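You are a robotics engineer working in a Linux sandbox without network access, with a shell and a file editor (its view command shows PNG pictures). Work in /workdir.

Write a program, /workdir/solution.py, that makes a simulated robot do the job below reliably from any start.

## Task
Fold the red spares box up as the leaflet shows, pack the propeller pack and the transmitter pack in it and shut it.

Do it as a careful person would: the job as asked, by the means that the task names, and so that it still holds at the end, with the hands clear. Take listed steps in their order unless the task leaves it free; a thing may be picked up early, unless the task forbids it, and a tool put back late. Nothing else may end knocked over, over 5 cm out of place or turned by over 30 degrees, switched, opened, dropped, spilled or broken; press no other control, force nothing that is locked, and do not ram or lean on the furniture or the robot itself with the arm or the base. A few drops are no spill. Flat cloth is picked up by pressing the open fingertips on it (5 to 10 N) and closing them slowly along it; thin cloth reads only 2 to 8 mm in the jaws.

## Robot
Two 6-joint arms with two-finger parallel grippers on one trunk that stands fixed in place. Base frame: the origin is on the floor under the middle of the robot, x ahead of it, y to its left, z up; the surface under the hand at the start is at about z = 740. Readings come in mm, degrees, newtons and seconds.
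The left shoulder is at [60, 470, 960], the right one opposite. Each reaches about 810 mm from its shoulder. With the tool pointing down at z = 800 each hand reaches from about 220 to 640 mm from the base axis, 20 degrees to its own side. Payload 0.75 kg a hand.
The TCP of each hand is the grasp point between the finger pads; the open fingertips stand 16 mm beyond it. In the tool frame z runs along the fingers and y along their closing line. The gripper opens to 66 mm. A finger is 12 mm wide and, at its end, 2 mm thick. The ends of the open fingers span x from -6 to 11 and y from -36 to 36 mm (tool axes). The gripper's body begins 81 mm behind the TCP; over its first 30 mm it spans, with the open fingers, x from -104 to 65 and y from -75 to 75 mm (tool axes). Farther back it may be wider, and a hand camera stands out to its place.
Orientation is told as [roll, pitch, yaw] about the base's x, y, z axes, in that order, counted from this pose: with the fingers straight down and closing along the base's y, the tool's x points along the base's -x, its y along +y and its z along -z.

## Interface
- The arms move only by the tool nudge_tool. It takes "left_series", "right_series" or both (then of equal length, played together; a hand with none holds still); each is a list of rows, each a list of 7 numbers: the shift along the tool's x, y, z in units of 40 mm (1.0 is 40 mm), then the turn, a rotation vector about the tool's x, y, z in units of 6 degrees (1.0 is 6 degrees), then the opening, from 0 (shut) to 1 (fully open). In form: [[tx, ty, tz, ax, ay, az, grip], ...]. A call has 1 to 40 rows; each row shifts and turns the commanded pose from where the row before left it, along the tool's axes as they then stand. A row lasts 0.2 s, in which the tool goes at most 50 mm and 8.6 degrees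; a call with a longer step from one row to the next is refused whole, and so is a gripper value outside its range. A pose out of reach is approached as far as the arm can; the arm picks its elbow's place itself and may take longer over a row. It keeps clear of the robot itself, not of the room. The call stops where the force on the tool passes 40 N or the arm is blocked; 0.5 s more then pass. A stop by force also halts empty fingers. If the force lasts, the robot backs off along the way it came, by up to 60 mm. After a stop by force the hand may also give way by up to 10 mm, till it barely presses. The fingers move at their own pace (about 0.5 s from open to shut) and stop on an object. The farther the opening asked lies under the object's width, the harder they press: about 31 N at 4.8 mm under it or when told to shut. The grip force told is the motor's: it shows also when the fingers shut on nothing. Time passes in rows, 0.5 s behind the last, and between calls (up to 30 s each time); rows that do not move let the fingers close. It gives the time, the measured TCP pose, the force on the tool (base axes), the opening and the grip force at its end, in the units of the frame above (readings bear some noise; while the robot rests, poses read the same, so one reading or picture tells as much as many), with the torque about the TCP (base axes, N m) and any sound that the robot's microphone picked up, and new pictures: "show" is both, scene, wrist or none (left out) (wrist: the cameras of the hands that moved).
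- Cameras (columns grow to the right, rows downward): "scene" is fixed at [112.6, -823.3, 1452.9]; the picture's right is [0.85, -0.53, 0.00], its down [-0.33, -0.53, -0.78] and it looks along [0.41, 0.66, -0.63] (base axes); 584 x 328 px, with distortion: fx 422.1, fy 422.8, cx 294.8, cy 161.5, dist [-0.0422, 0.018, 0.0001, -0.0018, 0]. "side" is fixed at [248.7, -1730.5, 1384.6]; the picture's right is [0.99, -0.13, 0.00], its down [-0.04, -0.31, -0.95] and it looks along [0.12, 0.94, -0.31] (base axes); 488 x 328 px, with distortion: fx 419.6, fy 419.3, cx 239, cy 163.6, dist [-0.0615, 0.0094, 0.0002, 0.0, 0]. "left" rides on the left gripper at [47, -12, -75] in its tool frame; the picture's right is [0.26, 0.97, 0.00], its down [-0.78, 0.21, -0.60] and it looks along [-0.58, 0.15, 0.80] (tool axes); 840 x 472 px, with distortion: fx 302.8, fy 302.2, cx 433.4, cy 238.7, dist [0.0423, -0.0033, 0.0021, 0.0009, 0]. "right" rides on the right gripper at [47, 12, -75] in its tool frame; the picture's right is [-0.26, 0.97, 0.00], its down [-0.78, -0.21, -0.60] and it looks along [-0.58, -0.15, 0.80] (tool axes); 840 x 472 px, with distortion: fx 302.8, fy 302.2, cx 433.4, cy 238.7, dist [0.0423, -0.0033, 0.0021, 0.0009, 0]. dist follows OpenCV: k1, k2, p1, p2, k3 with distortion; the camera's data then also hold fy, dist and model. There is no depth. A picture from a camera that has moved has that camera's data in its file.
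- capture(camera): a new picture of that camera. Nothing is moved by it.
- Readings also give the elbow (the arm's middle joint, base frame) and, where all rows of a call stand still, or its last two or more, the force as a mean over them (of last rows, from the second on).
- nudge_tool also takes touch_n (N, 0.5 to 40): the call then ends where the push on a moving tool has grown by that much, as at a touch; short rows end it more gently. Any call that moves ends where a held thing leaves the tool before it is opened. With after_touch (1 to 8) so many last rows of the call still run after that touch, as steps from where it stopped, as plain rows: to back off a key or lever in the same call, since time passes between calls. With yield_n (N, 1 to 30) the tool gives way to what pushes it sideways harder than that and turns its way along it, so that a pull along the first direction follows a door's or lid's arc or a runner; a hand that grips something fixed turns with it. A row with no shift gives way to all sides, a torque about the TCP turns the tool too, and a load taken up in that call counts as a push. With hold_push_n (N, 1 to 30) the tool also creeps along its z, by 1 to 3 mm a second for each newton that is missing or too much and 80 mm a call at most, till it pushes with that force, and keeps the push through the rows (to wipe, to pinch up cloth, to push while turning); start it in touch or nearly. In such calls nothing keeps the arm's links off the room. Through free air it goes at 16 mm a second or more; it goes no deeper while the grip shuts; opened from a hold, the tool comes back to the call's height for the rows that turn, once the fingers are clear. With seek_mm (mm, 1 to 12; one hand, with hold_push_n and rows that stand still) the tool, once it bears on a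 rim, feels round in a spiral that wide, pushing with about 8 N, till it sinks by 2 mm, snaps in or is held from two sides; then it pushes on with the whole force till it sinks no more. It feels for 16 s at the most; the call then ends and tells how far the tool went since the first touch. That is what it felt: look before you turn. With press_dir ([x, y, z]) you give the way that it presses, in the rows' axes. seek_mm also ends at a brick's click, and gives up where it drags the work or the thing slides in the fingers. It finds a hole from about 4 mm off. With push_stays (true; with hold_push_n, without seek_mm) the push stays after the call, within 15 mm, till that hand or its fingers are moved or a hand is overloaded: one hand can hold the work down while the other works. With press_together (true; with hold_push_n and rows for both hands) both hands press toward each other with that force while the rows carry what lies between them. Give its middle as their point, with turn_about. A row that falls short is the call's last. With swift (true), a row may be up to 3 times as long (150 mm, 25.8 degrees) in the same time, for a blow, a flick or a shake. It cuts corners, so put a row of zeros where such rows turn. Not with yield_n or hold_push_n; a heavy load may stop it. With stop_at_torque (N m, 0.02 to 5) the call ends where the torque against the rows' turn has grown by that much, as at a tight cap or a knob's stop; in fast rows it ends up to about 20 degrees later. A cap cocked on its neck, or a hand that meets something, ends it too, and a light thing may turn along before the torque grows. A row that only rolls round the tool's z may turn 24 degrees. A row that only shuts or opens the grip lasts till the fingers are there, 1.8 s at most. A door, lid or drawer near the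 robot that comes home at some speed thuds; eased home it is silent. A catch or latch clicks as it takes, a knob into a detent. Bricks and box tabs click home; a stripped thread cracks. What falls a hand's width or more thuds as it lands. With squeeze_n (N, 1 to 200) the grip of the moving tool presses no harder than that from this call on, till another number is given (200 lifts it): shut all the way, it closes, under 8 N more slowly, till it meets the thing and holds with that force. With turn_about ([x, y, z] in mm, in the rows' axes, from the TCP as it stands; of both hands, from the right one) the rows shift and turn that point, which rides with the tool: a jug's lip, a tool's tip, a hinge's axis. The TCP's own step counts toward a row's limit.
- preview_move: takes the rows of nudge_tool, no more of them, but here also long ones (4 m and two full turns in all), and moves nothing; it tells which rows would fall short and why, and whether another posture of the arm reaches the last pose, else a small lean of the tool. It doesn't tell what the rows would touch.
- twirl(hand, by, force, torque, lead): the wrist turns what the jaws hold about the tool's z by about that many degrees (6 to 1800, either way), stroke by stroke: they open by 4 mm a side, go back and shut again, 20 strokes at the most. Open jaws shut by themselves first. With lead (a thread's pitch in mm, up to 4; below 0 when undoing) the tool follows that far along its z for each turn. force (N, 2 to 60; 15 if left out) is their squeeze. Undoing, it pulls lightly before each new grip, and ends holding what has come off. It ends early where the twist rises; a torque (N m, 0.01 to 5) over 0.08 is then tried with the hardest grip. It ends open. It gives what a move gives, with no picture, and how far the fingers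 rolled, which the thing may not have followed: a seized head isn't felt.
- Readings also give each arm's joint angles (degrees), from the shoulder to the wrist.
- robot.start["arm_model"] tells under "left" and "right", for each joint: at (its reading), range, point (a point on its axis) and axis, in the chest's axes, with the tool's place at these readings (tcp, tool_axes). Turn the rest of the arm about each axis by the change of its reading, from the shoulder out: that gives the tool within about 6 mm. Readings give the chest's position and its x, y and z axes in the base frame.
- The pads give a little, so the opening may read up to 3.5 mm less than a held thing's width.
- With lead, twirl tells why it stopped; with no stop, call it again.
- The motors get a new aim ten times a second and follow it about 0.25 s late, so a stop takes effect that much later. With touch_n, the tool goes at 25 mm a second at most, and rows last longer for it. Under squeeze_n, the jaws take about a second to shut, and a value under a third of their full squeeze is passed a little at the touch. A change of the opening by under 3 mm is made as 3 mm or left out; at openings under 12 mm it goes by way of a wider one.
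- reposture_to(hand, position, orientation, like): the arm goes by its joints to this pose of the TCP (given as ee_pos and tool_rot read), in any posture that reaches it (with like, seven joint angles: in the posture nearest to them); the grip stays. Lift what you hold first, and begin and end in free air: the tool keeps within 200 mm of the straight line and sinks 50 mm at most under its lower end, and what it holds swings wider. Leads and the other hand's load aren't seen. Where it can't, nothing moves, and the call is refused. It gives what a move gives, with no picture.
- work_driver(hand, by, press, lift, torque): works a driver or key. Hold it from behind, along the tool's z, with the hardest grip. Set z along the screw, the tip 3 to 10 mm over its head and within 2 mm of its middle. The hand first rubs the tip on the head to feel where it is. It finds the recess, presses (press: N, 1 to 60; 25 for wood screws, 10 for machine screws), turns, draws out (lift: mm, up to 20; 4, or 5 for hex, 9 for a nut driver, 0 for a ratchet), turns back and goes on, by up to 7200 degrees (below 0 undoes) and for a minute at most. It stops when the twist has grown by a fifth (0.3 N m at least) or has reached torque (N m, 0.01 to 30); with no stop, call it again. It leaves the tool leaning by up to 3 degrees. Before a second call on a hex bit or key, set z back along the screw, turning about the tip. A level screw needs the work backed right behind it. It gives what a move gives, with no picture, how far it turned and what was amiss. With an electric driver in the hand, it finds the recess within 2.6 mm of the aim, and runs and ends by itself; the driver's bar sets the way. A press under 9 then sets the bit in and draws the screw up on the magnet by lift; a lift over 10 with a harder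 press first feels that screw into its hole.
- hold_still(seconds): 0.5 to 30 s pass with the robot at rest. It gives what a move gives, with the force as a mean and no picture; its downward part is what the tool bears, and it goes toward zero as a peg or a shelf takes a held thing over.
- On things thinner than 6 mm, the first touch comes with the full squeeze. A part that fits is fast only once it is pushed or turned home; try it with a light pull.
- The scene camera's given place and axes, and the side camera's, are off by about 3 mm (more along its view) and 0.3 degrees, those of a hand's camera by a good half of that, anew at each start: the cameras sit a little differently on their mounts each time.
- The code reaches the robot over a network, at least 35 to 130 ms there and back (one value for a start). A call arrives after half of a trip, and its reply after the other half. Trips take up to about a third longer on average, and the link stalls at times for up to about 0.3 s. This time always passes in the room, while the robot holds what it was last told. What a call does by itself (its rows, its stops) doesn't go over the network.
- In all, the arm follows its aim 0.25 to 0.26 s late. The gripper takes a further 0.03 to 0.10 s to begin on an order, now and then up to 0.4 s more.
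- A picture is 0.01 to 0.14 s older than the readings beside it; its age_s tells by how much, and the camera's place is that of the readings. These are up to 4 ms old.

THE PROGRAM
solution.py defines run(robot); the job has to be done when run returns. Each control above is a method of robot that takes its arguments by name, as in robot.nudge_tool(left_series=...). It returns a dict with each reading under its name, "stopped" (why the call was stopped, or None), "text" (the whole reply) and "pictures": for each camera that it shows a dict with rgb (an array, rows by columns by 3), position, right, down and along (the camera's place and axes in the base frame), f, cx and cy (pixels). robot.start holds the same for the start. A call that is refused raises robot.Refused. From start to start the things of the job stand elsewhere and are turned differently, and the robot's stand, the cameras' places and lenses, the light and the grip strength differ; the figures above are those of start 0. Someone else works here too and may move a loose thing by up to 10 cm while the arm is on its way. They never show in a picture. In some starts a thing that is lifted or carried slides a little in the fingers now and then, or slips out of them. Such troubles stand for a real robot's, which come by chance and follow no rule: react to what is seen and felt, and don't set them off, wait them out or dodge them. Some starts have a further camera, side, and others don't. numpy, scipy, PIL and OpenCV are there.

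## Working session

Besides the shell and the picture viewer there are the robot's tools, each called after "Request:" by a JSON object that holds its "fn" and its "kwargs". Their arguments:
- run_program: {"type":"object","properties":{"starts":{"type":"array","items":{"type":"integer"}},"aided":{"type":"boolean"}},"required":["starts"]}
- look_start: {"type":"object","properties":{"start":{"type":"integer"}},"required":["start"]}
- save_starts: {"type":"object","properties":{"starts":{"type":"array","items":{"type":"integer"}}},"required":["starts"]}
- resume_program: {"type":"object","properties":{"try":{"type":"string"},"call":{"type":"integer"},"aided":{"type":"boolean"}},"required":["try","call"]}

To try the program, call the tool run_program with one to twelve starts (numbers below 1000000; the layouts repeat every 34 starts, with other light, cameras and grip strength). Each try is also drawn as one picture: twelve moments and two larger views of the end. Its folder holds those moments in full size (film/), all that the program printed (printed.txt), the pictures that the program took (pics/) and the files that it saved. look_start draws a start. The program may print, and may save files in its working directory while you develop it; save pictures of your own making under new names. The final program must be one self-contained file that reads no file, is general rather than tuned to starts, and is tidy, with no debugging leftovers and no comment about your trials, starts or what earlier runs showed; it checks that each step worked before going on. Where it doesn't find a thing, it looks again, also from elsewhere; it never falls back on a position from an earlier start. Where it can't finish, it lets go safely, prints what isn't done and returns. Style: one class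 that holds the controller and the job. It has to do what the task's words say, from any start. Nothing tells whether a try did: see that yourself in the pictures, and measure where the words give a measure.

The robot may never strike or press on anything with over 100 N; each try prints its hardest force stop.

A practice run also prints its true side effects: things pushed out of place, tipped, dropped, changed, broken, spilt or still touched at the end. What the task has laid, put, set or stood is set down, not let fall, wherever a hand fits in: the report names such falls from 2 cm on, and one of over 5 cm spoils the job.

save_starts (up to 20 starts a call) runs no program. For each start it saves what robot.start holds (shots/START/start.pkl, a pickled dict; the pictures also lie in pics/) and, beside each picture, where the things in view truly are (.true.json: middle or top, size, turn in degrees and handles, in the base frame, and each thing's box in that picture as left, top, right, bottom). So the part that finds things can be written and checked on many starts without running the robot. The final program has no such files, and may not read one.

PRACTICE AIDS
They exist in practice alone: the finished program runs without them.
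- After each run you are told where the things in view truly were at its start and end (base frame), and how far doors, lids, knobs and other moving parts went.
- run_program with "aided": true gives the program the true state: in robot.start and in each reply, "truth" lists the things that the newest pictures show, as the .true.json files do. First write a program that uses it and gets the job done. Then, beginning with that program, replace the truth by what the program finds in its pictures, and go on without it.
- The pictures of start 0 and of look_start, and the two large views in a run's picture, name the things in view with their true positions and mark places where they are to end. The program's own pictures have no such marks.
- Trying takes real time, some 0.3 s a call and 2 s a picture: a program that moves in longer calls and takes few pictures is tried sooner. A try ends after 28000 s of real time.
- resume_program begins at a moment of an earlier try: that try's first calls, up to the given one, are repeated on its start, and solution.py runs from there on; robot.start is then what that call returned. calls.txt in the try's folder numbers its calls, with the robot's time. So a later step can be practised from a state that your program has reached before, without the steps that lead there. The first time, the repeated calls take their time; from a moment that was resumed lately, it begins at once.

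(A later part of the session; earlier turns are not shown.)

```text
truly, at the start (base frame, mm): red spares box middle [361.0, -15.0, 741.0], turned 180.0 degrees; propeller pack middle [392.0, 272.0, 749.0], turned -150.0 degrees; red spares box inside top [361.0, -17.0, 743.0], turned 180.0 degrees; transmitter pack middle [654.0, 157.0, 749.0], turned 97.0 degrees; red spares box right side middle [249.0, -15.0, 741.0], turned to 0.0 degrees (shut 90.0, open 0.0); red spares box right back ear middle [249.0, -122.0, 741.0], turned to 0.0 degrees (shut 90.0, open 0.0); red spares box back wall middle [361.0, -122.0, 741.0], turned to -0.0 degrees (shut 90.0, open 0.0); red spares box right front ear middle [249.0, 93.0, 741.0], turned to -0.0 degrees (shut 90.0, open 0.0); red spares box front wall middle [361.0, 92.0, 741.0], turned to -0.0 degrees (shut 90.0, open 0.0); red spares box right lid wing middle [259.0, -227.0, 741.0], turned to 0.0 degrees (shut 90.0, open 0.0); red spares box lid middle [361.0, -224.0, 741.0], turned to 0.0 degrees (shut 90.0, open 0.0); red spares box wall top middle [361.0, 121.0, 741.0], turned to -0.0 degrees (shut 90.0, open 0.0); red spares box left side middle [473.0, -15.0, 741.0], turned to 0.0 degrees (shut 90.0, open 0.0); red spares box left back ear middle [473.0, -122.0, 741.0], turned to 0.0 degrees (shut 90.0, open 0.0); red spares box inner wall middle [361.0, 150.0, 741.0], turned to -0.0 degrees (shut 90.0, open 0.0); red spares box left front ear middle [473.0, 92.0, 741.0], turned to -0.0 degrees (shut 90.0, open 0.0)
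truly, at the end (base frame, mm): red spares box middle [384.0, 81.0, 741.0], turned -180.0 degrees; propeller pack middle [385.0, 109.0, 752.0], turned 180.0 degrees; red spares box inside top [384.0, 79.0, 743.0], turned -180.0 degrees; transmitter pack middle [384.0, 46.0, 752.0], turned 179.0 degrees; red spares box right lid wing middle [301.0, 76.0, 771.0], turned to 89.4 degrees (shut 90.0, open 0.0); red spares box right side middle [297.0, 81.0, 767.0], turned to 89.7 degrees (shut 90.0, open 0.0); red spares box right front ear middle [326.0, 159.0, 767.0], turned to 89.6 degrees (shut 90.0, open 0.0); red spares box lid middle [384.0, 74.0, 791.0], turned to 93.8 degrees (shut 90.0, open 0.0); red spares box wall top middle [383.0, 159.0, 793.0], turned to 82.3 degrees (shut 90.0, open 0.0); red spares box lid flap middle [383.0, 151.0, 768.0], turned to 86.0 degrees (shut 90.0, open 0.0); red spares box inner wall middle [383.0, 156.0, 768.0], turned to 96.9 degrees (shut 90.0, open 0.0); red spares box front wall middle [383.0, 163.0, 767.0], turned to 89.5 degrees (shut 90.0, open 0.0); red spares box back wall middle [384.0, -2.0, 767.0], turned to 87.6 degrees (shut 90.0, open 0.0); red spares box left front ear middle [441.0, 160.0, 767.0], turned to 89.6 degrees (shut 90.0, open 0.0); red spares box left lid wing middle [464.0, 77.0, 771.0], turned to 95.8 degrees (shut 90.0, open 0.0); red spares box left back ear middle [442.0, 3.0, 767.0], turned to 89.5 degrees (shut 90.0, open 0.0)
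truly, parts that move: red spares box right side turns from 90 (shut) to 0 (open) degrees: 0 at the start, 0 to 150.6 on the way, 89.7 at the end; red spares box right back ear turns from 90 (shut) to 0 (open) degrees: 0 at the start, -44.3 to 156.4 on the way, 89.5 at the end; red spares box back wall turns from 90 (shut) to 0 (open) degrees: -0 at the start, -1 to 90.5 on the way, 87.6 at the end; red spares box right front ear turns from 90 (shut) to 0 (open) degrees: -0 at the start, -44.3 to 152 on the way, 89.6 at the end; red spares box front wall turns from 90 (shut) to 0 (open) degrees: -0 at the start, -0.7 to 90.6 on the way, 89.5 at the end; red spares box right lid wing turns from 90 (shut) to 0 (open) degrees: 0 at the start, 0 to 160.8 on the way, 89.4 at the end; red spares box lid turns from 90 (shut) to 0 (open) degrees: 0 at the start, -1.2 to 93.8 on the way, 93.8 at the end; red spares box wall top turns from 90 (shut) to 0 (open) degrees: -0 at the start, -0.1 to 97.2 on the way, 82.3 at the end

start 18: the program ran to its end; ended at 1849 s after 857 calls; force stops 0; side effects: none; picture: runs/075_start18/film.png
truly, at the start (base frame, mm): red spares box middle [433.0, -203.0, 741.0], turned -164.0 degrees; propeller pack middle [355.0, 113.0, 749.0], turned -39.0 degrees; red spares box inside top [434.0, -204.0, 743.0], turned -164.0 degrees; transmitter pack middle [507.0, 98.0, 749.0], turned -11.0 degrees; red spares box right side middle [325.0, -233.0, 741.0], turned to 0.0 degrees (shut 90.0, open 0.0); red spares box back wall middle [462.0, -306.0, 741.0], turned to -0.0 degrees (shut 90.0, open 0.0); red spares box right back ear middle [354.0, -336.0, 741.0], turned to 0.0 degrees (shut 90.0, open 0.0);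 red spares box inner wall middle [389.0, -44.0, 741.0], turned to -0.0 degrees (shut 90.0, open 0.0); red spares box front wall middle [405.0, -99.0, 741.0], turned to -0.0 degrees (shut 90.0, open 0.0); red spares box right front ear middle [297.0, -129.0, 741.0], turned to -0.0 degrees (shut 90.0, open 0.0); red spares box left side middle [541.0, -173.0, 741.0], turned to 0.0 degrees (shut 90.0, open 0.0); red spares box left back ear middle [570.0, -276.0, 741.0], turned to 0.0 degrees (shut 90.0, open 0.0); red spares box lid middle [490.0, -404.0, 741.0], turned to 0.0 degrees (shut 90.0, open 0.0); red spares box wall top middle [397.0, -72.0, 741.0], turned to -0.0 degrees (shut 90.0, open 0.0); red spares box right lid wing middle [393.0, -435.0, 741.0], turned to 0.0 degrees (shut 90.0, open 0.0); red spares box left front ear middle [512.0, -69.0, 741.0], turned to -0.0 degrees (shut 90.0, open 0.0)
truly, at the end (base frame, mm): red spares box middle [378.0, 87.0, 741.0], turned -179.0 degrees; propeller pack middle [378.0, 113.0, 752.0], turned 1.0 degrees; red spares box inside top [378.0, 85.0, 743.0], turned -179.0 degrees; transmitter pack middle [378.0, 52.0, 752.0], turned 1.0 degrees; red spares box right lid wing middle [296.0, 81.0, 772.0], turned to 90.2 degrees (shut 90.0, open 0.0); red spares box right side middle [291.0, 85.0, 767.0], turned to 89.5 degrees (shut 90.0, open 0.0); red spares box right front ear middle [319.0, 164.0, 767.0], turned to 89.6 degrees (shut 90.0, open 0.0); red spares box lid middle [378.0, 80.0, 792.0], turned to 93.0 degrees (shut 90.0, open 0.0); red spares box wall top middle [376.0, 165.0, 793.0], turned to 82.4 degrees (shut 90.0, open 0.0); red spares box right back ear middle [321.0, 7.0, 767.0], turned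 to 89.5 degrees (shut 90.0, open 0.0); red spares box lid flap middle [376.0, 157.0, 770.0], turned to 86.7 degrees (shut 90.0, open 0.0); red spares box inner wall middle [376.0, 161.0, 768.0], turned to 96.8 degrees (shut 90.0, open 0.0); red spares box front wall middle [376.0, 169.0, 767.0], turned to 89.5 degrees (shut 90.0, open 0.0); red spares box back wall middle [379.0, 4.0, 767.0], turned to 87.6 degrees (shut 90.0, open 0.0); red spares box left front ear middle [434.0, 166.0, 767.0], turned to 89.6 degrees (shut 90.0, open 0.0); red spares box left lid wing middle [457.0, 84.0, 772.0], turned to 96.7 degrees (shut 90.0, open 0.0)
truly, parts that move: red spares box right side turns from 90 (shut) to 0 (open) degrees: 0 at the start, 0 to 151.8 on the way, 89.5 at the end; red spares box back wall turns from 90 (shut) to 0 (open) degrees: -0 at the start, -1.6 to 90.5 on the way, 87.6 at the end; red spares box right back ear turns from 90 (shut) to 0 (open) degrees: 0 at the start, -48.7 to 155.9 on the way, 89.5 at the end; red spares box inner wall turns from 90 (shut) to 0 (open) degrees: -0 at the start, -0.3 to 102.1 on the way, 96.8 at the end; red spares box front wall turns from 90 (shut) to 0 (open) degrees: -0 at the start, -0.2 to 90.7 on the way, 89.5 at the end; red spares box right front ear turns from 90 (shut) to 0 (open) degrees: -0 at the start, -48.8 to 153 on the way, 89.6 at the end; red spares box left side turns from 90 (shut) to 0 (open) degrees: 0 at the start, 0 to 152.9 on the way, 89.4 at the end; red spares box left back ear turns from 90 (shut) to 0 (open) degrees: 0 at the start, -52.1 to 155.8 on the way, 89.6 at the end

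start 20: the program ran to its end; ended at 2002 s after 881 calls; force stops 1, the hardest at 40 N; side effects: none; picture: runs/075_start20/film.png
truly, at the start (base frame, mm): red spares box middle [283.0, -68.0, 741.0], turned -172.0 degrees; propeller pack middle [446.0, 273.0, 749.0], turned -82.0 degrees; red spares box inside top [283.0, -70.0, 743.0], turned -172.0 degrees; transmitter pack middle [305.0, 186.0, 749.0], turned 75.0 degrees; red spares box back wall middle [298.0, -174.0, 741.0], turned to -0.0 degrees (shut 90.0, open 0.0); red spares box right side middle [172.0, -84.0, 741.0], turned to 0.0 degrees (shut 90.0, open 0.0); red spares box left side middle [394.0, -52.0, 741.0], turned to 0.0 degrees (shut 90.0, open 0.0); red spares box front wall middle [268.0, 38.0, 741.0], turned to -0.0 degrees (shut 90.0, open 0.0); red spares box inner wall middle [260.0, 95.0, 741.0], turned to 0.0 degrees (shut 90.0, open 0.0); red spares box left front ear middle [378.0, 54.0, 741.0], turned to -0.0 degrees (shut 90.0, open 0.0); red spares box right back ear middle [187.0, -189.0, 741.0], turned to 0.0 degrees (shut 90.0, open 0.0); red spares box wall top middle [264.0, 67.0, 741.0], turned to -0.0 degrees (shut 90.0, open 0.0); red spares box left back ear middle [409.0, -158.0, 741.0], turned to 0.0 degrees (shut 90.0, open 0.0); red spares box lid middle [312.0, -275.0, 741.0], turned to 0.0 degrees (shut 90.0, open 0.0); red spares box right lid wing middle [212.0, -293.0, 741.0], turned to 0.0 degrees (shut 90.0, open 0.0); red spares box left lid wing middle [413.0, -264.0, 741.0], turned to 0.0 degrees (shut 90.0, open 0.0)
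truly, at the end (base frame, mm): red spares box middle [381.0, 81.0, 741.0], turned -178.0 degrees; propeller pack middle [379.0, 105.0, 752.0], turned 1.0 degrees; red spares box inside top [381.0, 79.0, 743.0], turned -178.0 degrees; transmitter pack middle [381.0, 44.0, 752.0], turned 1.0 degrees; red spares box right lid wing middle [299.0, 74.0, 771.0], turned to 90.8 degrees (shut 90.0, open 0.0); red spares box right side middle [294.0, 78.0, 767.0], turned to 89.8 degrees (shut 90.0, open 0.0); red spares box right front ear middle [321.0, 157.0, 767.0], turned to 89.6 degrees (shut 90.0, open 0.0); red spares box lid middle [381.0, 74.0, 791.0], turned to 93.7 degrees (shut 90.0, open 0.0); red spares box wall top middle [378.0, 159.0, 793.0], turned to 82.2 degrees (shut 90.0, open 0.0); red spares box lid flap middle [379.0, 151.0, 768.0], turned to 86.1 degrees (shut 90.0, open 0.0); red spares box inner wall middle [378.0, 155.0, 768.0], turned to 97.0 degrees (shut 90.0, open 0.0); red spares box front wall middle [378.0, 162.0, 767.0], turned to 89.5 degrees (shut 90.0, open 0.0); red spares box back wall middle [383.0, -2.0, 767.0], turned to 87.6 degrees (shut 90.0, open 0.0); red spares box left front ear middle [436.0, 161.0, 767.0], turned to 89.6 degrees (shut 90.0, open 0.0); red spares box left lid wing middle [461.0, 79.0, 771.0], turned to 94.2 degrees (shut 90.0, open 0.0); red spares box left back ear middle [441.0, 4.0, 767.0], turned to 89.5 degrees (shut 90.0, open 0.0)
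truly, parts that move: red spares box back wall turns from 90 (shut) to 0 (open) degrees: -0 at the start, -0.9 to 90.5 on the way, 87.6 at the end; red spares box right side turns from 90 (shut) to 0 (open) degrees: 0 at the start, 0 to 152.1 on the way, 89.8 at the end; red spares box left side turns from 90 (shut) to 0 (open) degrees: 0 at the start, 0 to 149 on the way, 89.7 at the end; red spares box front wall turns from 90 (shut) to 0 (open) degrees: -0 at the start, -0.2 to 90.6 on the way, 89.5 at the end; red spares box inner wall turns from 90 (shut) to 0 (open) degrees: 0 at the start, -0.2 to 108.4 on the way, 97 at the end; red spares box left front ear turns from 90 (shut) to 0 (open) degrees: -0 at the start, -37.6 to 150.9 on the way, 89.6 at the end; red spares box right back ear turns from 90 (shut) to 0 (open) degrees: 0 at the start, -49.8 to 155.4 on the way, 89.5 at the end; red spares box wall top turns from 90 (shut) to 0 (open) degrees: -0 at the start, -0.1 to 97.5 on the way, 82.2 at the end

start 21: the program ran to its end; ended at 1954 s after 888 calls; force stops 0; side effects: none; picture: runs/075_start21/film.png
truly, at the start (base frame, mm): red spares box middle [385.0, -5.0, 741.0], turned 167.0 degrees; propeller pack middle [381.0, 248.0, 749.0], turned 151.0 degrees; red spares box inside top [385.0, -7.0, 743.0], turned 167.0 degrees; transmitter pack middle [587.0, 132.0, 749.0], turned -147.0 degrees; red spares box back wall middle [361.0, -110.0, 741.0], turned to -0.0 degrees (shut 90.0, open 0.0); red spares box right back ear middle [252.0, -84.0, 741.0], turned to 0.0 degrees (shut 90.0, open 0.0); red spares box right side middle [276.0, 20.0, 741.0], turned to -0.0 degrees (shut 90.0, open 0.0); red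 spares box lid middle [338.0, -209.0, 741.0], turned to 0.0 degrees (shut 90.0, open 0.0); red spares box left back ear middle [470.0, -135.0, 741.0], turned to 0.0 degrees (shut 90.0, open 0.0); red spares box right lid wing middle [238.0, -189.0, 741.0], turned to 0.0 degrees (shut 90.0, open 0.0); red spares box left side middle [494.0, -31.0, 741.0], turned to 0.0 degrees (shut 90.0, open 0.0); red spares box left lid wing middle [436.0, -235.0, 741.0], turned to 0.0 degrees (shut 90.0, open 0.0); red spares box front wall middle [409.0, 99.0, 741.0], turned to -0.0 degrees (shut 90.0, open 0.0); red spares box right front ear middle [300.0, 125.0, 741.0], turned to -0.0 degrees (shut 90.0, open 0.0); red spares box wall top middle [416.0, 127.0, 741.0], turned to -0.0 degrees (shut 90.0, open 0.0); red spares box inner wall middle [423.0, 155.0, 741.0], turned to -0.0 degrees (shut 90.0, open 0.0)
truly, at the end (base frame, mm): red spares box middle [379.0, 82.0, 741.0], turned -179.0 degrees; propeller pack middle [378.0, 107.0, 752.0], turned -179.0 degrees; red spares box inside top [379.0, 80.0, 743.0], turned -179.0 degrees; transmitter pack middle [380.0, 46.0, 752.0], turned -179.0 degrees; red spares box right lid wing middle [297.0, 77.0, 771.0], turned to 90.4 degrees (shut 90.0, open 0.0); red spares box right side middle [293.0, 81.0, 767.0], turned to 89.8 degrees (shut 90.0, open 0.0); red spares box right front ear middle [321.0, 160.0, 767.0], turned to 89.6 degrees (shut 90.0, open 0.0); red spares box lid middle [379.0, 75.0, 791.0], turned to 93.4 degrees (shut 90.0, open 0.0); red spares box wall top middle [378.0, 161.0, 793.0], turned to 86.4 degrees (shut 90.0, open 0.0); red spares box lid flap middle [378.0, 152.0, 769.0], turned to 86.3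 degrees (shut 90.0, open 0.0); red spares box right back ear middle [322.0, 3.0, 767.0], turned to 89.5 degrees (shut 90.0, open 0.0); red spares box inner wall middle [378.0, 157.0, 768.0], turned to 92.8 degrees (shut 90.0, open 0.0); red spares box front wall middle [378.0, 164.0, 767.0], turned to 89.4 degrees (shut 90.0, open 0.0); red spares box back wall middle [381.0, -1.0, 767.0], turned to 87.6 degrees (shut 90.0, open 0.0); red spares box left front ear middle [435.0, 161.0, 767.0], turned to 89.6 degrees (shut 90.0, open 0.0); red spares box left lid wing middle [459.0, 79.0, 772.0], turned to 97.2 degrees (shut 90.0, open 0.0)
truly, parts that move: red spares box back wall turns from 90 (shut) to 0 (open) degrees: -0 at the start, -1.3 to 90.5 on the way, 87.6 at the end; red spares box right back ear turns from 90 (shut) to 0 (open) degrees: 0 at the start, -46.3 to 155.6 on the way, 89.5 at the end; red spares box right side turns from 90 (shut) to 0 (open) degrees: -0 at the start, -0 to 151.2 on the way, 89.8 at the end; red spares box lid turns from 90 (shut) to 0 (open) degrees: 0 at the start, -1.2 to 93.4 on the way, 93.4 at the end; red spares box left back ear turns from 90 (shut) to 0 (open) degrees: 0 at the start, -46.9 to 156.2 on the way, 89.5 at the end; red spares box right lid wing turns from 90 (shut) to 0 (open) degrees: 0 at the start, 0 to 163 on the way, 90.4 at the end; red spares box left side turns from 90 (shut) to 0 (open) degrees: 0 at the start, 0 to 151.4 on the way, 89.9 at the end; red spares box left lid wing turns from 90 (shut) to 0 (open) degrees: 0 at the start, 0 to 165.4 on the way, 97.2 at the end
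```

```bash
cd /workdir && cp -r src src_075 && wc -l src/* && cat b.sh && cat l.sh && ls runs | tail -15
```

```text
  401 src/a_head.py
  175 src/b_arms.py
  210 src/c_see.py
  112 src/d_carry.py
  285 src/e_folds.py
  115 src/f_lid.py
  117 src/g_packs.py
   63 src/h_job.py
 1478 total
#!/bin/bash
# b.sh [script.py]: builds solution.py; with a script, the dev harness is appended
cd /workdir; cat src/[a-z]_*.py > solution.py; cp solution.py dev/prog.py
if [ -n "$1" ]; then cat dev/tail.py >> solution.py; cp solution.py dev/progdev.py; cat $1 >> solution.py; fi
python3 -m py_compile solution.py
#!/bin/bash
# l.sh run [pattern] : condensed logs
for d in /workdir/runs/$1*; do echo "#### $(basename $d)"; grep -v "^ learn" $d/o.txt | python3 /workdir/dev/cond.py "$2"; done
073_start8
073_start9
074_start19
075_start14
075_start15
075_start16
075_start17
075_start18
075_start19
075_start2
075_start20
075_start21
075_start4
075_start6
075_start7
```

```bash
cd /workdir && cat src/a_head.py src/b_arms.py
```

```text
"""Folds the red spares box as its leaflet shows, packs both packs in it and shuts it.

Lengths are in mm, angles in degrees, forces in N. The box's frame has its origin under the middle of the base,
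Y toward the lid and Z up. The box is worked with its lid to the right, so X points toward the robot ("near"),
the left hand works at the front wall and the right hand at the lid.
"""
from functools import partial
from itertools import product
from types import SimpleNamespace

import cv2
import numpy as np
from numpy.lib.stride_tricks import sliding_window_view
from scipy.ndimage import gaussian_filter1d, map_coordinates
from scipy.optimize import least_squares
from scipy.spatial import ConvexHull
from scipy.spatial.transform import Rotation

LEFT, RIGHT = HANDS = ('left', 'right')
SIGN = {LEFT: -1, RIGHT: 1}
TABLE = 740.0
UP = np.array([0.0, 0.0, 1.0])
STILL = np.zeros(3)
DOWN_POSE = np.diag([-1.0, 1.0, -1.0])
TIP = np.array([2.3, 0.0, 16.8])                      # middle of the fingertips, tool frame
STAND = np.array([(1, 0, 0, -190), (0, 0, 1, -835), (0, 0, -1, TABLE)])     # planes that bound the robot's stand
OPEN = 66.0
REACH = 570.0                                         # comfortable distance from shoulder to wrist
PLAY = np.array([.13, .45, .39, .16, .22, .18])       # joint friction over stiffness, degrees
PLAY_LOADED = np.array([0, .08, 0, 0, 0, 0])          # its growth per N m of gravity load
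SAG = np.array([0, .175, .085, .5, .6, .5])           # degrees per N m of gravity load
STIFF = np.array([250, 265, 230, 60, 60, 30.0])       # joint stiffness, N m per radian
CALIBRATION_POSTURES = [                              # x, y and z from the blank's middle; facing, lean and tilt
    (0, 130, 170, 90, 15, 0), (-50, 20, 190, 0, 5, -10), (0, 0, 130, 0, 42, 0), (60, 60, 150, 160, 15, 8),
    (0, 110, 130, 90, 30, 0), (0, -60, 150, -80, 35, 0), (70, 40, 130, 10, 15, 20), (-30, 80, 110, 45, 5, -8)]

CARD = 2.8                                            # thickness of the card
LOCKED_FRONT = {'front wall': 90, 'wall top': 79, 'inner wall': 100,
                'far side': 90, 'near side': 90, 'far front ear': 90, 'near front ear': 90}
SPRUNG_FRONT = {'front wall': 50, 'wall top': 50, 'inner wall': 45}
PACKS = {'propeller pack': (134, 40), 'transmitter pack': (70, 50)}
PACK_HEIGHT = 18.0
BACKGROUND, INNER_FACE, OUTER_FACE, CUT_EDGE = range(4)
COLOURS = np.array([[90, 90], [225, 82], [150, 35], [110, 75.0]])     # their red, and mean of green and blue


class Setback(Exception):
    """A step did not go as planned."""


# ---- geometry ----

def vec(*values):
    return np.array(values, float)


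def unit(v):
    return v / np.linalg.norm(v)


def cos(degrees):
    return np.cos(np.radians(degrees))


def sin(degrees):
    return np.sin(np.radians(degrees))


def wrap(degrees, period=360):
    return (degrees + period / 2) % period - period / 2


def ramp(value, start, end):
    return float(np.clip((value - start) / (end - start), 0, 1))


def turn(vector):
    """Rotation matrix of a rotation vector."""
    return cv2.Rodrigues(np.radians(np.asarray(vector, float)))[0]


def turn_of(matrix):
    return np.degrees(Rotation.from_matrix(matrix).as_rotvec())


def about(axis, degrees):
    return turn(np.eye(3)[axis] * degrees)


def placed(points, place):
    """Plane points after a turn by place[2] and a shift by place[:2]."""
    return np.asarray(points, float) @ about(2, place[2])[:2, :2].T + place[:2]


def arc(radius, angle):
    """Y and Z of a point on the front wall's line, from its crease, when the wall stands at an angle."""
    return -radius * cos(angle), CARD / 2 + radius * sin(angle)


def rectangle(size):
    return np.array([(1, 1), (-1, 1), (-1, -1), (1, -1)]) * np.array(size) / 2


def between(a, b, t):
    """The waypoint a share t of the way from a to b."""
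    mixed = {key: a[key] + (b[key] - a[key]) * t for key in ('tip', 'at', 'gap', 'push')}
    return dict(mixed, R=a['R'] @ turn(turn_of(a['R'].T @ b['R']) * t))


def tool_axes(facing, lean=0.0, tilt=0.0, frame=np.eye(3)):
    """The hand's camera looks toward `facing` (from the frame's X); the fingers lean toward Y and tilt toward X."""
    return frame @ about(1, -tilt) @ about(0, lean) @ about(2, facing) @ DOWN_POSE


def finger(R, toward, gap):
    """The inner edge of the tip of the finger on the side `toward`, in the tool frame."""
    return TIP + vec(0, np.sign(R[:, 1] @ toward) * gap / 2, 0)


# ---- the arms' kinematics ----

def shoulder(hand):
    return vec(60, -470 * SIGN[hand], 960)


def forward(hand, q):
    """Tool position, tool axes, joint axes and points on them, for six joint angles."""
    s, base = SIGN[hand], shoulder(hand)
    a = about(2, s * q[0])
    b = a @ about(1, q[1])
    c = b @ about(1, q[2] - 90)
    d = c @ about(0, s * q[3])
    e = d @ about(1, q[4])
    f = e @ about(0, s * q[5])
    elbow = base + b @ [60, 0, 300]
    wrist = elbow + c @ [300, 0, 0]
    axes = np.array([s * UP, a[:, 1], a[:, 1], s * c[:, 0], d[:, 1], s * e[:, 0]])
    return wrist + 199.8 * f[:, 0], f @ about(1, 90), axes, np.array([base, base, elbow, wrist, wrist, wrist])


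def inverse(hand, p, R):
    """Joint angles (elbow up, wrist unflipped) for a tool pose; beyond reach the arm is stretched toward it."""
    s, w = SIGN[hand], p - 199.8 * R[:, 2] - shoulder(hand)
    upper, flat = np.hypot(60, 300), np.hypot(w[0], w[1])
    span = min(np.hypot(flat, w[2]), 603)
    rise = np.arctan2(w[2], flat) + np.arccos((upper ** 2 + span ** 2 - 300 ** 2) / (2 * upper * span))
    fore = np.degrees(np.arctan2(w[2] - upper * np.sin(rise), flat - upper * np.cos(rise)))
    q0 = np.degrees(np.arctan2(w[1], w[0]))
    q1 = 90 - np.degrees(rise + np.arctan2(60, 300))
    m = (about(2, q0) @ about(1, -fore)).T @ R @ about(1, -90)
    q3, q4, q5 = np.degrees([np.arctan2(m[1, 0], -m[2, 0]), np.arccos(np.clip(m[0, 0], -1, 1)),
                             np.arctan2(m[0, 1], m[0, 2])])
    return vec(s * q0, q1, 90 - q1 - fore, s * q3, q4, s * q5)


def shortfall(hand, tip, R):
    """The level shift that brings a pose of the fingertips within comfortable reach."""
    w = tip - R @ (TIP + 199.8 * UP) - shoulder(hand)
    excess = np.hypot(w[0], w[1]) - np.sqrt(REACH ** 2 - w[2] ** 2)
    return -unit(vec(w[0], w[1], 0)) * max(excess, 0)


def hand_solids(gap):
    """Generous convex hulls of the fingers and of the gripper's body, in the tool frame."""
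    sections = [(-5, 9.5, -2, 4, 19), (-25, 24, 1, 27, -33), (-30, 30, 1, 31, -50), (-30, 30, 1, 31, -70)]
    parts = [[(x, s * (gap / 2 + y), z) for x0, x1, y0, y1, z in sections for x in (x0, x1) for y in (y0, y1)]
             for s in (1, -1)]
    for x0, x1, y1, z0, z1 in (-35, 30, 80, -68, -105), (-108, 68, 32, -62, -132), (-45, 45, 45, -100, -260):
        parts.append([(x, y, z) for x in (x0, x1) for y in (-y1, y1) for z in (z0, z1)])
    return [ConvexHull(part).equations for part in parts]


# ---- the blank as a tree of hinged panels ----

def make_panels():
    """Each panel with its parent, its crease (a point and the direction away from it) and its flat outline."""
    def mirrored(*half):
        return [*half, *[(-x, y) for x, y in half[::-1]]]

    plan = {'base': (None, (0, 0), (0, 0), mirrored((86.5, -81.5), (86.5, 81.5))),
            'front wall': ('base', (0, -81.5), (0, -1), mirrored((87.5, -132.5), (87.5, -81.5))),
            'wall top': ('front wall', (0, -132.5), (0, -1), mirrored((83, -139.4), (83, -132.5))),
            'inner wall': ('wall top', (0, -139.4), (0, -1), mirrored((80.5, -187.5), (83, -139.4))),
            'back wall': ('base', (0, 81.5), (0, 1), mirrored((87.5, 81.5), (87.5, 132.5))),
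            'lid': ('back wall', (0, 132.5), (0, 1), mirrored((82, 132.5), (82, 285.6))),
            'flap': ('lid', (0, 285.6), (0, 1), mirrored((78, 285.6), (65, 329.5)))}
    ear = np.array([(89, 78.2), (136, 78.2), (136, 118), (126, 137.3), (89, 137.3)])
    wing = np.array([(82, 139), (96, 146), (107, 156), (125.5, 184), (125.5, 263), (82, 279)])
    for where, s in ('near', 1), ('far', -1):
        side = where + ' side'
        plan[side] = 'base', (86.5 * s, 0), (s, 0), rectangle((51.2, 156.4)) + (112.1 * s, 0)
        plan[where + ' front ear'] = side, (0, -78.2), (0, -1), ear * (s, -1)
        plan[where + ' back ear'] = side, (0, 78.2), (0, 1), ear * (s, 1)
        plan[where + ' wing'] = 'lid', (82 * s, 0), (s, 0), wing * (s, 1)
        plan[where + ' tab'] = 'inner wall', (0, 0), (0, 0), rectangle((31, 2.8)) + (48 * s, -188.9)
    panels = {name: SimpleNamespace(parent=parent, hinge=vec(*hinge, CARD / 2), out=vec(*out, 0),
                                    outline=np.array(outline, float)) for name, (parent, hinge, out, outline) in plan.items()}
    for name, panel in panels.items():
        panel.planes, panel.shades = [(0, 0, 1, -CARD), (0, 0, -1, 0)], [INNER_FACE, OUTER_FACE]
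        panel.points, panel.tangents = [], []
        for a, b in zip(panel.outline, np.roll(panel.outline, -1, axis=0)):
            along, length = unit(b - a), np.linalg.norm(b - a)
            normal = vec(along[1], -along[0])
            normal *= np.sign(normal @ (a - panel.outline.mean(axis=0)))
            creases = [p for p in panels.values() if (p is panel or p.parent == name) and p.out.any()
                       and np.abs((np.array([a, b]) - p.hinge[:2]) @ p.out[:2]).max() < .1]
            panel.planes.append((*normal, 0, -normal @ a))
            panel.shades.append(OUTER_FACE if creases else CUT_EDGE)
            if all(p is panel for p in creases):
                count = max(int(length / 6), 1)
                panel.points += [(*(a + (b - a) * (k + .5) / count), CARD / 2) for k in range(count)]
                panel.tangents += [(*along, 0)] * count
        panel.planes, panel.shades = np.array(panel.planes), np.array(panel.shades)
        panel.points, panel.tangents = np.reshape(panel.points, (-1, 3)), np.reshape(panel.tangents, (-1, 3))
    return panels


PANELS = make_panels()
CREASES = [name for name, panel in PANELS.items() if panel.out.any()]
OWNERS = np.array([name for name, panel in PANELS.items() for _ in panel.points])


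def panel_frames(place, angles):
    """Rotation and shift that take each panel from the flat plan to where it is."""
    frames = {None: (about(2, place[2]), vec(place[0], place[1], TABLE))}
    for name, panel in PANELS.items():
        R, t = frames[panel.parent]
        Q = turn(vec(panel.out[1], -panel.out[0], 0) * angles.get(name, 0))
        frames[name] = R @ Q, t + R @ (panel.hinge - Q @ panel.hinge)
    return frames


def edge_points(frames, slid=0.0):
    """Points along all edges of the box, optionally slid along their edge."""
    return np.vstack([(p.points + slid * p.tangents) @ frames[name][0].T + frames[name][1] for name, p in PANELS.items()])


def footprint(place, angles):
    """The panels' outlines seen from straight above."""
    frames = panel_frames(place, angles)
    return [(p.outline @ frames[name][0][:, :2].T + frames[name][1])[:, :2] for name, p in PANELS.items()]


# ---- pictures ----

def pierce(planes, origin, rays):
    """How far along each ray it enters a convex solid (infinity for a miss), and through which plane."""
    slope = rays @ planes[:, :3].T
    with np.errstate(divide='ignore', invalid='ignore'):
        depth = -(planes[:, :3] @ origin + planes[:, 3]) / slope
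    entries = np.where(slope < 0, depth, -np.inf)
    entry, leaving = entries.max(axis=1), np.where(slope > 0, depth, np.inf).min(axis=1)
    return np.where((entry > 0) & (entry < leaving), entry, np.inf), entries.argmax(axis=1)


def rays_of(view, pixels):
    return np.column_stack([(pixels - view.centre) / view.focal, np.ones(len(pixels))]) @ view.R.T


def pixels_of(view, points, error=np.zeros(6)):
    """Where points show, and their depth; `error` shifts and turns the camera."""
    seen = (points - view.p - error[:3]) @ (turn(error[3:]) @ view.R)
    depth = np.maximum(seen[..., 2], 1.0)
    return seen[..., :2] / depth[..., None] * view.focal + view.centre, depth


def draw_box(view, frames, pixels):
    """The shade and the depth that the box would show at these pixels."""
    rays = rays_of(view, pixels)
    shades, nearest = np.full(len(rays), BACKGROUND), np.full(len(rays), np.inf)
    for name, panel in PANELS.items():
        R, t = frames[name]
        depth, plane = pierce(panel.planes, (view.p - t) @ R, rays @ R)
        shades = np.where(depth < nearest, panel.shades[plane], shades)
        nearest = np.minimum(depth, nearest)
    return shades, nearest


def sample(image, pixels):
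    return map_coordinates(image, [pixels[..., 1], pixels[..., 0]], order=1)


def match_edges(view, frames, reach):
    """Slides the expected look of each visible edge point across the picture, by up to `reach` pixels.

    Gives the points' numbers, the edges' normals, where each fits best and whether it fits there at all.
    """
    points = edge_points(frames)
    pixels, depth = pixels_of(view, points)
    along = pixels_of(view, edge_points(frames, 1.0))[0] - pixels
    foreshortened = np.linalg.norm(along, axis=1) * depth / view.focal[0] < .35
    ids = np.flatnonzero((depth > 40) & ~foreshortened & (sample(view.clear, pixels) > 9))
    ids = ids[draw_box(view, frames, pixels[ids])[1] > depth[ids] - 6]
    pixels, along = pixels[ids], along[ids] / np.linalg.norm(along[ids], axis=1, keepdims=True)
    normals = along[:, ::-1] * (1, -1)
    across = pixels[:, None] + np.arange(-7, 7.1, .5)[:, None] * normals[:, None]
    colours = COLOURS[draw_box(view, frames, across.reshape(-1, 2))[0]].reshape(*across.shape)
    colours = gaussian_filter1d(colours, 2.0, axis=1, mode='nearest')
    expected = colours[..., 1] / colours[..., 0]
    telling = np.ptp(expected[:, 7:-7], axis=1) > .17
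    ids, pixels, along, normals, expected = (a[telling] for a in (ids, pixels, along, normals, expected))
    across = pixels[:, None] + np.arange(-7 - reach, 7.1 + reach, .5)[:, None] * normals[:, None]
    found = np.mean([sample(view.pale, across + k * along[:, None]) for k in (-4, -2, 0, 2, 4)], axis=0)
    hidden = sliding_window_view(sample(view.clear, across), expected.shape[1], axis=1).min(axis=2) < .5
    difference = sliding_window_view(found, expected.shape[1], axis=1) - expected[:, None]
    shifts = np.arange(-reach, reach + .1, .5)
    misfit = (difference.var(axis=2) + .15 * difference.mean(axis=2) ** 2) / expected.var(axis=1)[:, None]
    misfit += .15 * (shifts / reach) ** 2 + 9 * hidden
    best, rows = misfit[:, 1:-1].argmin(axis=1) + 1, np.arange(len(ids))
    before, least, after = (misfit[rows, best + k] for k in (-1, 0, 1))
    shift = shifts[best] + np.clip(.25 * (before - after) / np.maximum(before - 2 * least + after, 1e-6), -.5, .5)
    return ids, normals, pixels + shift[:, None] * normals, least < .7


def fit_box(views, place, angles, spread, camera_spread, reaches):
    """Adjusts the box's place, its creases and each view's camera until the box's edges lie on the pictures'.

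    `spread` tells how uncertain x, y, heading and each crease are. The views' cameras are corrected in place.
    """
    first = np.concatenate([place, [angles[name] for name in CREASES], np.zeros(6 * len(views))])
    spread = np.concatenate([spread, *[np.repeat(camera_spread, 3)] * len(views)])
    state, free, own = first.copy(), np.flatnonzero(spread), 3 + len(CREASES)

    def frames_of(x):
        return panel_frames(x[:3], dict(zip(CREASES, x[3:])))

    for reach in reaches:
        matches = [match_edges(view, frames_of(state), reach) for view in views]

        def offsets(change):
            points, errors = edge_points(frames_of(state + change)), change[own:].reshape(-1, 6)
            return np.concatenate([((pixels_of(view, points[ids], error)[0] - targets) * normals).sum(axis=1)
                                   for view, error, (ids, normals, targets, _) in zip(views, errors, matches)])

        good, step = np.concatenate([match[3] for match in matches]), np.zeros(len(state))
        residual = offsets(step)
        slopes = np.column_stack([(offsets(.01 * row) - residual) / .01 for row in np.eye(len(state))[free]])
        for scale in np.geomspace(reach / 2, max(reach / 8, .8), 8):
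            weights = good / (1 + ((residual + slopes @ step[free]) / scale) ** 2) ** 2 / 4
            certainty = (slopes.T * weights) @ slopes + np.diag(spread[free] ** -2.0)
            step[free] = -np.linalg.solve(certainty, slopes.T @ (weights * residual) + (state - first)[free] / spread[free] ** 2)
        agree = good & (np.abs(offsets(step)) < 1.8)
        state += step
        for view, error in zip(views, step[own:].reshape(-1, 6)):
            view.p, view.R = view.p + error[:3], turn(error[3:]) @ view.R
    return SimpleNamespace(place=state[:3], angles=dict(zip(CREASES, state[3:])), agree=agree, certainty=certainty)


def likeliest_angle(views, place, angles, name, candidates):
    """The angle of one crease with which the box looks most like the pictures."""
    moved = [name] + [child for child, panel in PANELS.items() if panel.parent == name]
    poses = [panel_frames(place, {**angles, name: angle}) for angle in candidates]
    swept = np.vstack([edge_points(frames)[np.isin(OWNERS, moved)] for frames in poses])
    misfit = .15 * np.abs(candidates - angles[name])
    for view in views:
        region = np.zeros(view.pale.shape, np.uint8)
        cv2.fillConvexPoly(region, cv2.convexHull(np.clip(pixels_of(view, swept)[0], -3000, 3000).astype(np.int32)), 1)
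        rows, columns = np.nonzero(cv2.dilate(region, np.ones((9, 9))) & (view.clear > 1))
        pixels = np.column_stack([columns, rows])[::max(len(rows) // 5000, 1) | 1].astype(float)
        found = sample(view.pale, pixels)
        for k, frames in enumerate(poses):
            colours = COLOURS[draw_box(view, frames, pixels)[0]]
            misfit[k] += np.minimum((colours[:, 1] / colours[:, 0] - found) ** 2, .12).sum() * len(rows) / max(len(found), 1)
    return candidates[misfit.argmin()]


def from_above(views, layer, corner, cells, cell, height):
    """The mean of one layer of the views on a level grid (rows along y, columns along x), and where it was seen."""
    x, y = np.meshgrid(corner[0] + cell * np.arange(cells[0]), corner[1] + cell * np.arange(cells[1]))
    total, count = np.zeros(x.shape, np.float32), np.zeros(x.shape, np.float32)
    for view in views:
        pixels = pixels_of(view, np.dstack([x, y, np.full(x.shape, TABLE + height)]))[0]
        pixels = np.clip(pixels, -9, 9999).astype(np.float32)
        seen = cv2.remap(view.clear, pixels, None, cv2.INTER_NEAREST) > 0
        total += seen * cv2.remap(getattr(view, layer), pixels, None, cv2.INTER_LINEAR)
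        count += seen
    return total / np.maximum(count, 1), count > 0


def register(views, layer, outlines, height, centre, reach, headings, cell, margin):
    """Searches for a shape that shows in a layer while a margin round it doesn't: its score (1 at best) and place."""
    radius = int((max(np.linalg.norm(o, axis=1).max() for o in outlines) + margin) / cell) + 1
    half = np.ceil(np.broadcast_to(reach, 2) / cell).astype(int)
    corner = centre - (half + radius) * cell
    share, seen = from_above(views, layer, corner, 2 * (half + radius) + 1, cell, height)
    evidence = (2 * share - 1) * seen
    x, y = np.meshgrid(*[np.linspace(-1, 1, 2 * n + 1) for n in half])
    best = -np.inf, None
    for heading in headings:
        shape = np.zeros((2 * radius + 1,) * 2, np.uint8)
        for outline in outlines:
            cv2.fillPoly(shape, [np.round((placed(outline, vec(0, 0, heading)) / cell + radius) * 16).astype(np.int32)], 1, shift=4)
        rim = cv2.dilate(shape, np.ones((2 * int(margin / cell) + 1,) * 2)) - shape
        scores = cv2.matchTemplate(evidence, np.float32(shape / shape.sum() - rim / rim.sum()) / 2, cv2.TM_CCORR)
        scores -= .01 * (x ** 2 + y ** 2)
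        row, column = np.unravel_index(scores.argmax(), scores.shape)
        if scores[row, column] > best[0]:
            best = scores[row, column], vec(*(centre + (vec(column, row) - half) * cell), heading)
    return best


class BoxPacker:
    """Controls both arms, keeps track of the box and the packs, and does the job."""

    def __init__(self, robot):
        self.robot = robot
        self.arms = {hand: SimpleNamespace(trim=STILL, level=STILL, at=TIP) for hand in HANDS}
        self.errors = {hand: np.zeros(12) for hand in HANDS}    # joint offsets, then the camera's shift and turn
        self.place, self.angles = vec(400, -100, 180), dict.fromkeys(CREASES, 0.0)
        self.station, self.arrival = None, self.place           # where the box was last sent, and where it got to
        self.doubt = None                                       # covariance of errors and place while calibrating
        self.packs, self.obstacles, self.heard = {}, np.zeros((0, 2)), ''
        self.read(robot.start)
        for hand, arm in self.arms.items():
            self.anchor(hand)
            arm.grip = arm.gap

    # ---- arms ----

    def call(self, control, **arguments):
        try:
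            self.read(getattr(self.robot, control)(**arguments))
        except self.robot.Refused as refusal:
            raise Setback(f'{control} was refused: {refusal}')
        return self.reply

    def read(self, reply):
        self.reply = reply
        self.heard += str(reply.get('heard', ''))
        for hand, arm in self.arms.items():
            if hand + '_ee_pos' in reply:
                axes = Rotation.from_euler('xyz', reply[hand + '_tool_rot'], degrees=True).as_matrix() @ DOWN_POSE
                arm.read = np.array(reply[hand + '_ee_pos'], float), axes
                arm.q = inverse(hand, *arm.read)
                arm.gap, arm.force = reply[hand + '_finger_gap'], np.array(reply[hand + '_contact_force'], float)

    def anchor(self, hand):
        """Takes the pose as read for the commanded one, as it is at the start and after a stop."""
        arm = self.arms[hand]
        arm.command, arm.aim, arm.push, arm.way = arm.read, arm.q.copy(), STILL, np.zeros(6)

    def pose(self, hand, q=None):
        """Where the tool truly is when the joints read q (as they do now, if left out)."""
        p, R = forward(hand, (self.arms[hand].q if q is None else q) + self.errors[hand][:6])[:2]
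        return p + self.arms[hand].level, R

    def readings_for(self, hand, tip, R, at=TIP):
        """What the joints read when the tool's point `at` truly is at `tip`."""
        return inverse(hand, tip - R @ at - self.arms[hand].level, R) - self.errors[hand][:6]

    def tip(self, hand):
        p, R = self.pose(hand)
        return p + R @ self.arms[hand].at

    def goal(self, hand):
        """The waypoint that the hand was last sent to."""
        arm = self.arms[hand]
        p, R = self.pose(hand, arm.aim)
        return dict(tip=p + R @ arm.at, R=R, at=arm.at, gap=arm.grip, push=arm.push)

    def command_for(self, hand, q, way, push, at):
        """The pose to command so that the soft, sticky joints come to rest at q and exert `push`."""
        p, R, axes, points = forward(hand, q)
        torque = np.einsum('ij,ij->i', axes, np.cross(p + R @ at - points, push)) / 1000
        links = [(1, .8, (points[1] + points[2]) / 2), (2, .77, .45 * points[2] + .55 * points[3]),
                 (5, .97, points[3] + 98 * R[:, 2] - 9 * R[:, 0])]
        load = sum(np.einsum('ij,ij->i', axes, np.cross(centre - points, -9.81e-3 * mass * UP)) * (np.arange(6) <= last)
                   for last, mass, centre in links)
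        play = PLAY + PLAY_LOADED * np.abs(load)
        p, R = forward(hand, q - SAG * load + way * play + np.degrees(torque / STIFF))[:2]
        return p + self.arms[hand].trim, R

    def aim(self, hand, goal, moving=True):
        """Makes a waypoint the hand's aim and gives the pose to command for it."""
        arm = self.arms[hand]
        q = self.readings_for(hand, goal['tip'], goal['R'], goal['at'])
        weight = np.clip(np.abs(q - arm.aim) / .04, 0, 1)
        arm.way = arm.way * (1 - weight) + weight * np.sign(q - arm.aim)
        arm.aim, arm.grip, arm.push, arm.at = q, goal['gap'], goal['push'], goal['at']
        return self.command_for(hand, q, arm.way * moving, arm.push, arm.at)

    def add_rows(self, rows, commands):
        """Appends the rows that take each hand to its new commanded pose."""
        steps = {hand: (p - self.arms[hand].command[0], turn_of(self.arms[hand].command[1].T @ R))
                 for hand, (p, R) in commands.items()}
        count = 1 + int(max(max(np.linalg.norm(shift) / 48, np.linalg.norm(twist) / 8.3) for shift, twist in steps.values()))
        for hand, (shift, twist) in steps.items():
            arm = self.arms[hand]
            for k in range(count):
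                R = arm.command[1] @ turn(twist * k / count)
                rows[hand].append([*(R.T @ shift / count / 40).tolist(), *(twist / count / 6).tolist(),
                                   float(np.clip(arm.grip / OPEN, 0, 1))])
            arm.command = commands[hand]

    def play(self, rows, **options):
        for k in range(0, max(map(len, rows.values())), 40):
            stopped = self.call('nudge_tool', **{hand + '_series': rows[hand][k:k + 40] for hand in rows}, **options)['stopped']
            if stopped:
                for hand in HANDS:
                    self.anchor(hand)
                raise Setback(stopped)

    def move(self, plans, step=25.0, twist=5.0, rest=True, free=False, **options):
        """Takes each hand through its list of waypoints, by at most `step` and `twist` a row.

        A waypoint sets any of: tip (where the tool's point `at` is to be), R (tool axes), gap (opening) and
        push (the force to exert). With `free` the move ends in free air, and its error trims the sag model.
        """
        now, rows = {hand: self.goal(hand) for hand in plans}, {hand: [] for hand in plans}
        for k in range(max(map(len, plans.values()))):
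            then = {hand: {**now[hand], **(plan[k] if k < len(plan) else {})} for hand, plan in plans.items()}
            count = max(max(1, np.linalg.norm(b['tip'] - a['tip']) / step, np.linalg.norm(b['push'] - a['push']) / 4,
                            np.linalg.norm(turn_of(a['R'].T @ b['R'])) / twist) for a, b in zip(now.values(), then.values()))
            for t in np.linspace(0, 1, int(np.ceil(count)) + 1)[1:]:
                self.add_rows(rows, {hand: self.aim(hand, between(now[hand], then[hand], t)) for hand in plans})
            now = then
        for moving in (True, True, False) if rest else ():
            self.add_rows(rows, {hand: self.aim(hand, now[hand], moving) for hand in plans})
        self.play(rows, **options)
        for hand in plans if free else ():
            self.arms[hand].trim = self.arms[hand].trim + np.clip(.4 * (now[hand]['tip'] - self.tip(hand)), -1.5, 1.5)

    def go(self, hand, *waypoints, **options):
        self.move({hand: list(waypoints)}, **options)

    def travel(self, hand, tip, R, gap=OPEN, squeeze=200):
        """Moves through free air, turning the wrist the way round that its last joint allows."""
        start, end = self.goal(hand), dict(tip=tip + shortfall(hand, tip, R), R=R, at=TIP, gap=gap, push=STILL)
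        first, last = self.arms[hand].aim, self.readings_for(hand, end['tip'], R)
        self.go(hand, *[dict(between(start, end, t), R=self.pose(hand, first + (last - first) * t)[1]) for t in (1 / 3, 2 / 3)],
                end, step=40, twist=8, squeeze_n=squeeze)
        if np.abs(self.arms[hand].q - last).max() > 5:
            self.jump(hand, end['tip'], R)

    def approach(self, hand, height, tip, R, at=TIP, gap=OPEN):
        """Brings a hand to a waypoint in free air, from a height above it."""
        self.travel(hand, tip + R @ (TIP - at) + height * UP, R, gap)
        self.go(hand, dict(tip=tip, at=at), free=True)

    def jump(self, hand, tip, R):
        """Goes to a pose in free air by the joints, which also makes the commanded pose known exactly."""
        arm, q = self.arms[hand], self.readings_for(hand, tip, R)
        p, Q = self.command_for(hand, q, 0, STILL, TIP)
        self.call('reposture_to', hand=hand, position=p.tolist(), like=[*q[:2].tolist(), 0.0, *q[2:].tolist()],
                  orientation=Rotation.from_matrix(Q @ DOWN_POSE).as_euler('xyz', degrees=True).tolist())
        arm.command, arm.aim, arm.push, arm.way, arm.at = (p, Q), q, STILL, np.zeros(6), TIP

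    def set_gap(self, hand, gap, rows=4, **options):
        """Works the fingers alone."""
        self.arms[hand].grip = gap
        self.play({hand: [[0.0] * 6 + [gap / OPEN]] * rows}, **options)

    def rise(self, *hands, height=110):
        """Takes the push off and lifts the fingertips straight up to a height over the table."""
        tips = {hand: self.goal(hand)['tip'] for hand in hands}
        self.move({hand: [dict(push=STILL), dict(tip=vec(*tip[:2], max(tip[2], TABLE + height)))] for hand, tip in tips.items()})

    def stand_by(self, hand):
        """Takes a hand out of the way, to its own side."""
        self.rise(hand)
        self.travel(hand, vec(350, -SIGN[hand] * 400, TABLE + 220), tool_axes(90 * SIGN[hand], 10 * SIGN[hand]))

    # ---- the box's frame ----

    def axes(self):
        return about(2, self.place[2])

    def world(self, *point):
        return vec(*self.place[:2], TABLE) + self.axes() @ vec(*point)

    def local(self, point):
        return (point - self.world(0, 0, 0)) @ self.axes()

    def attitude(self, facing, lean=0.0, tilt=0.0):
        return tool_axes(facing, lean, tilt, self.axes())
```

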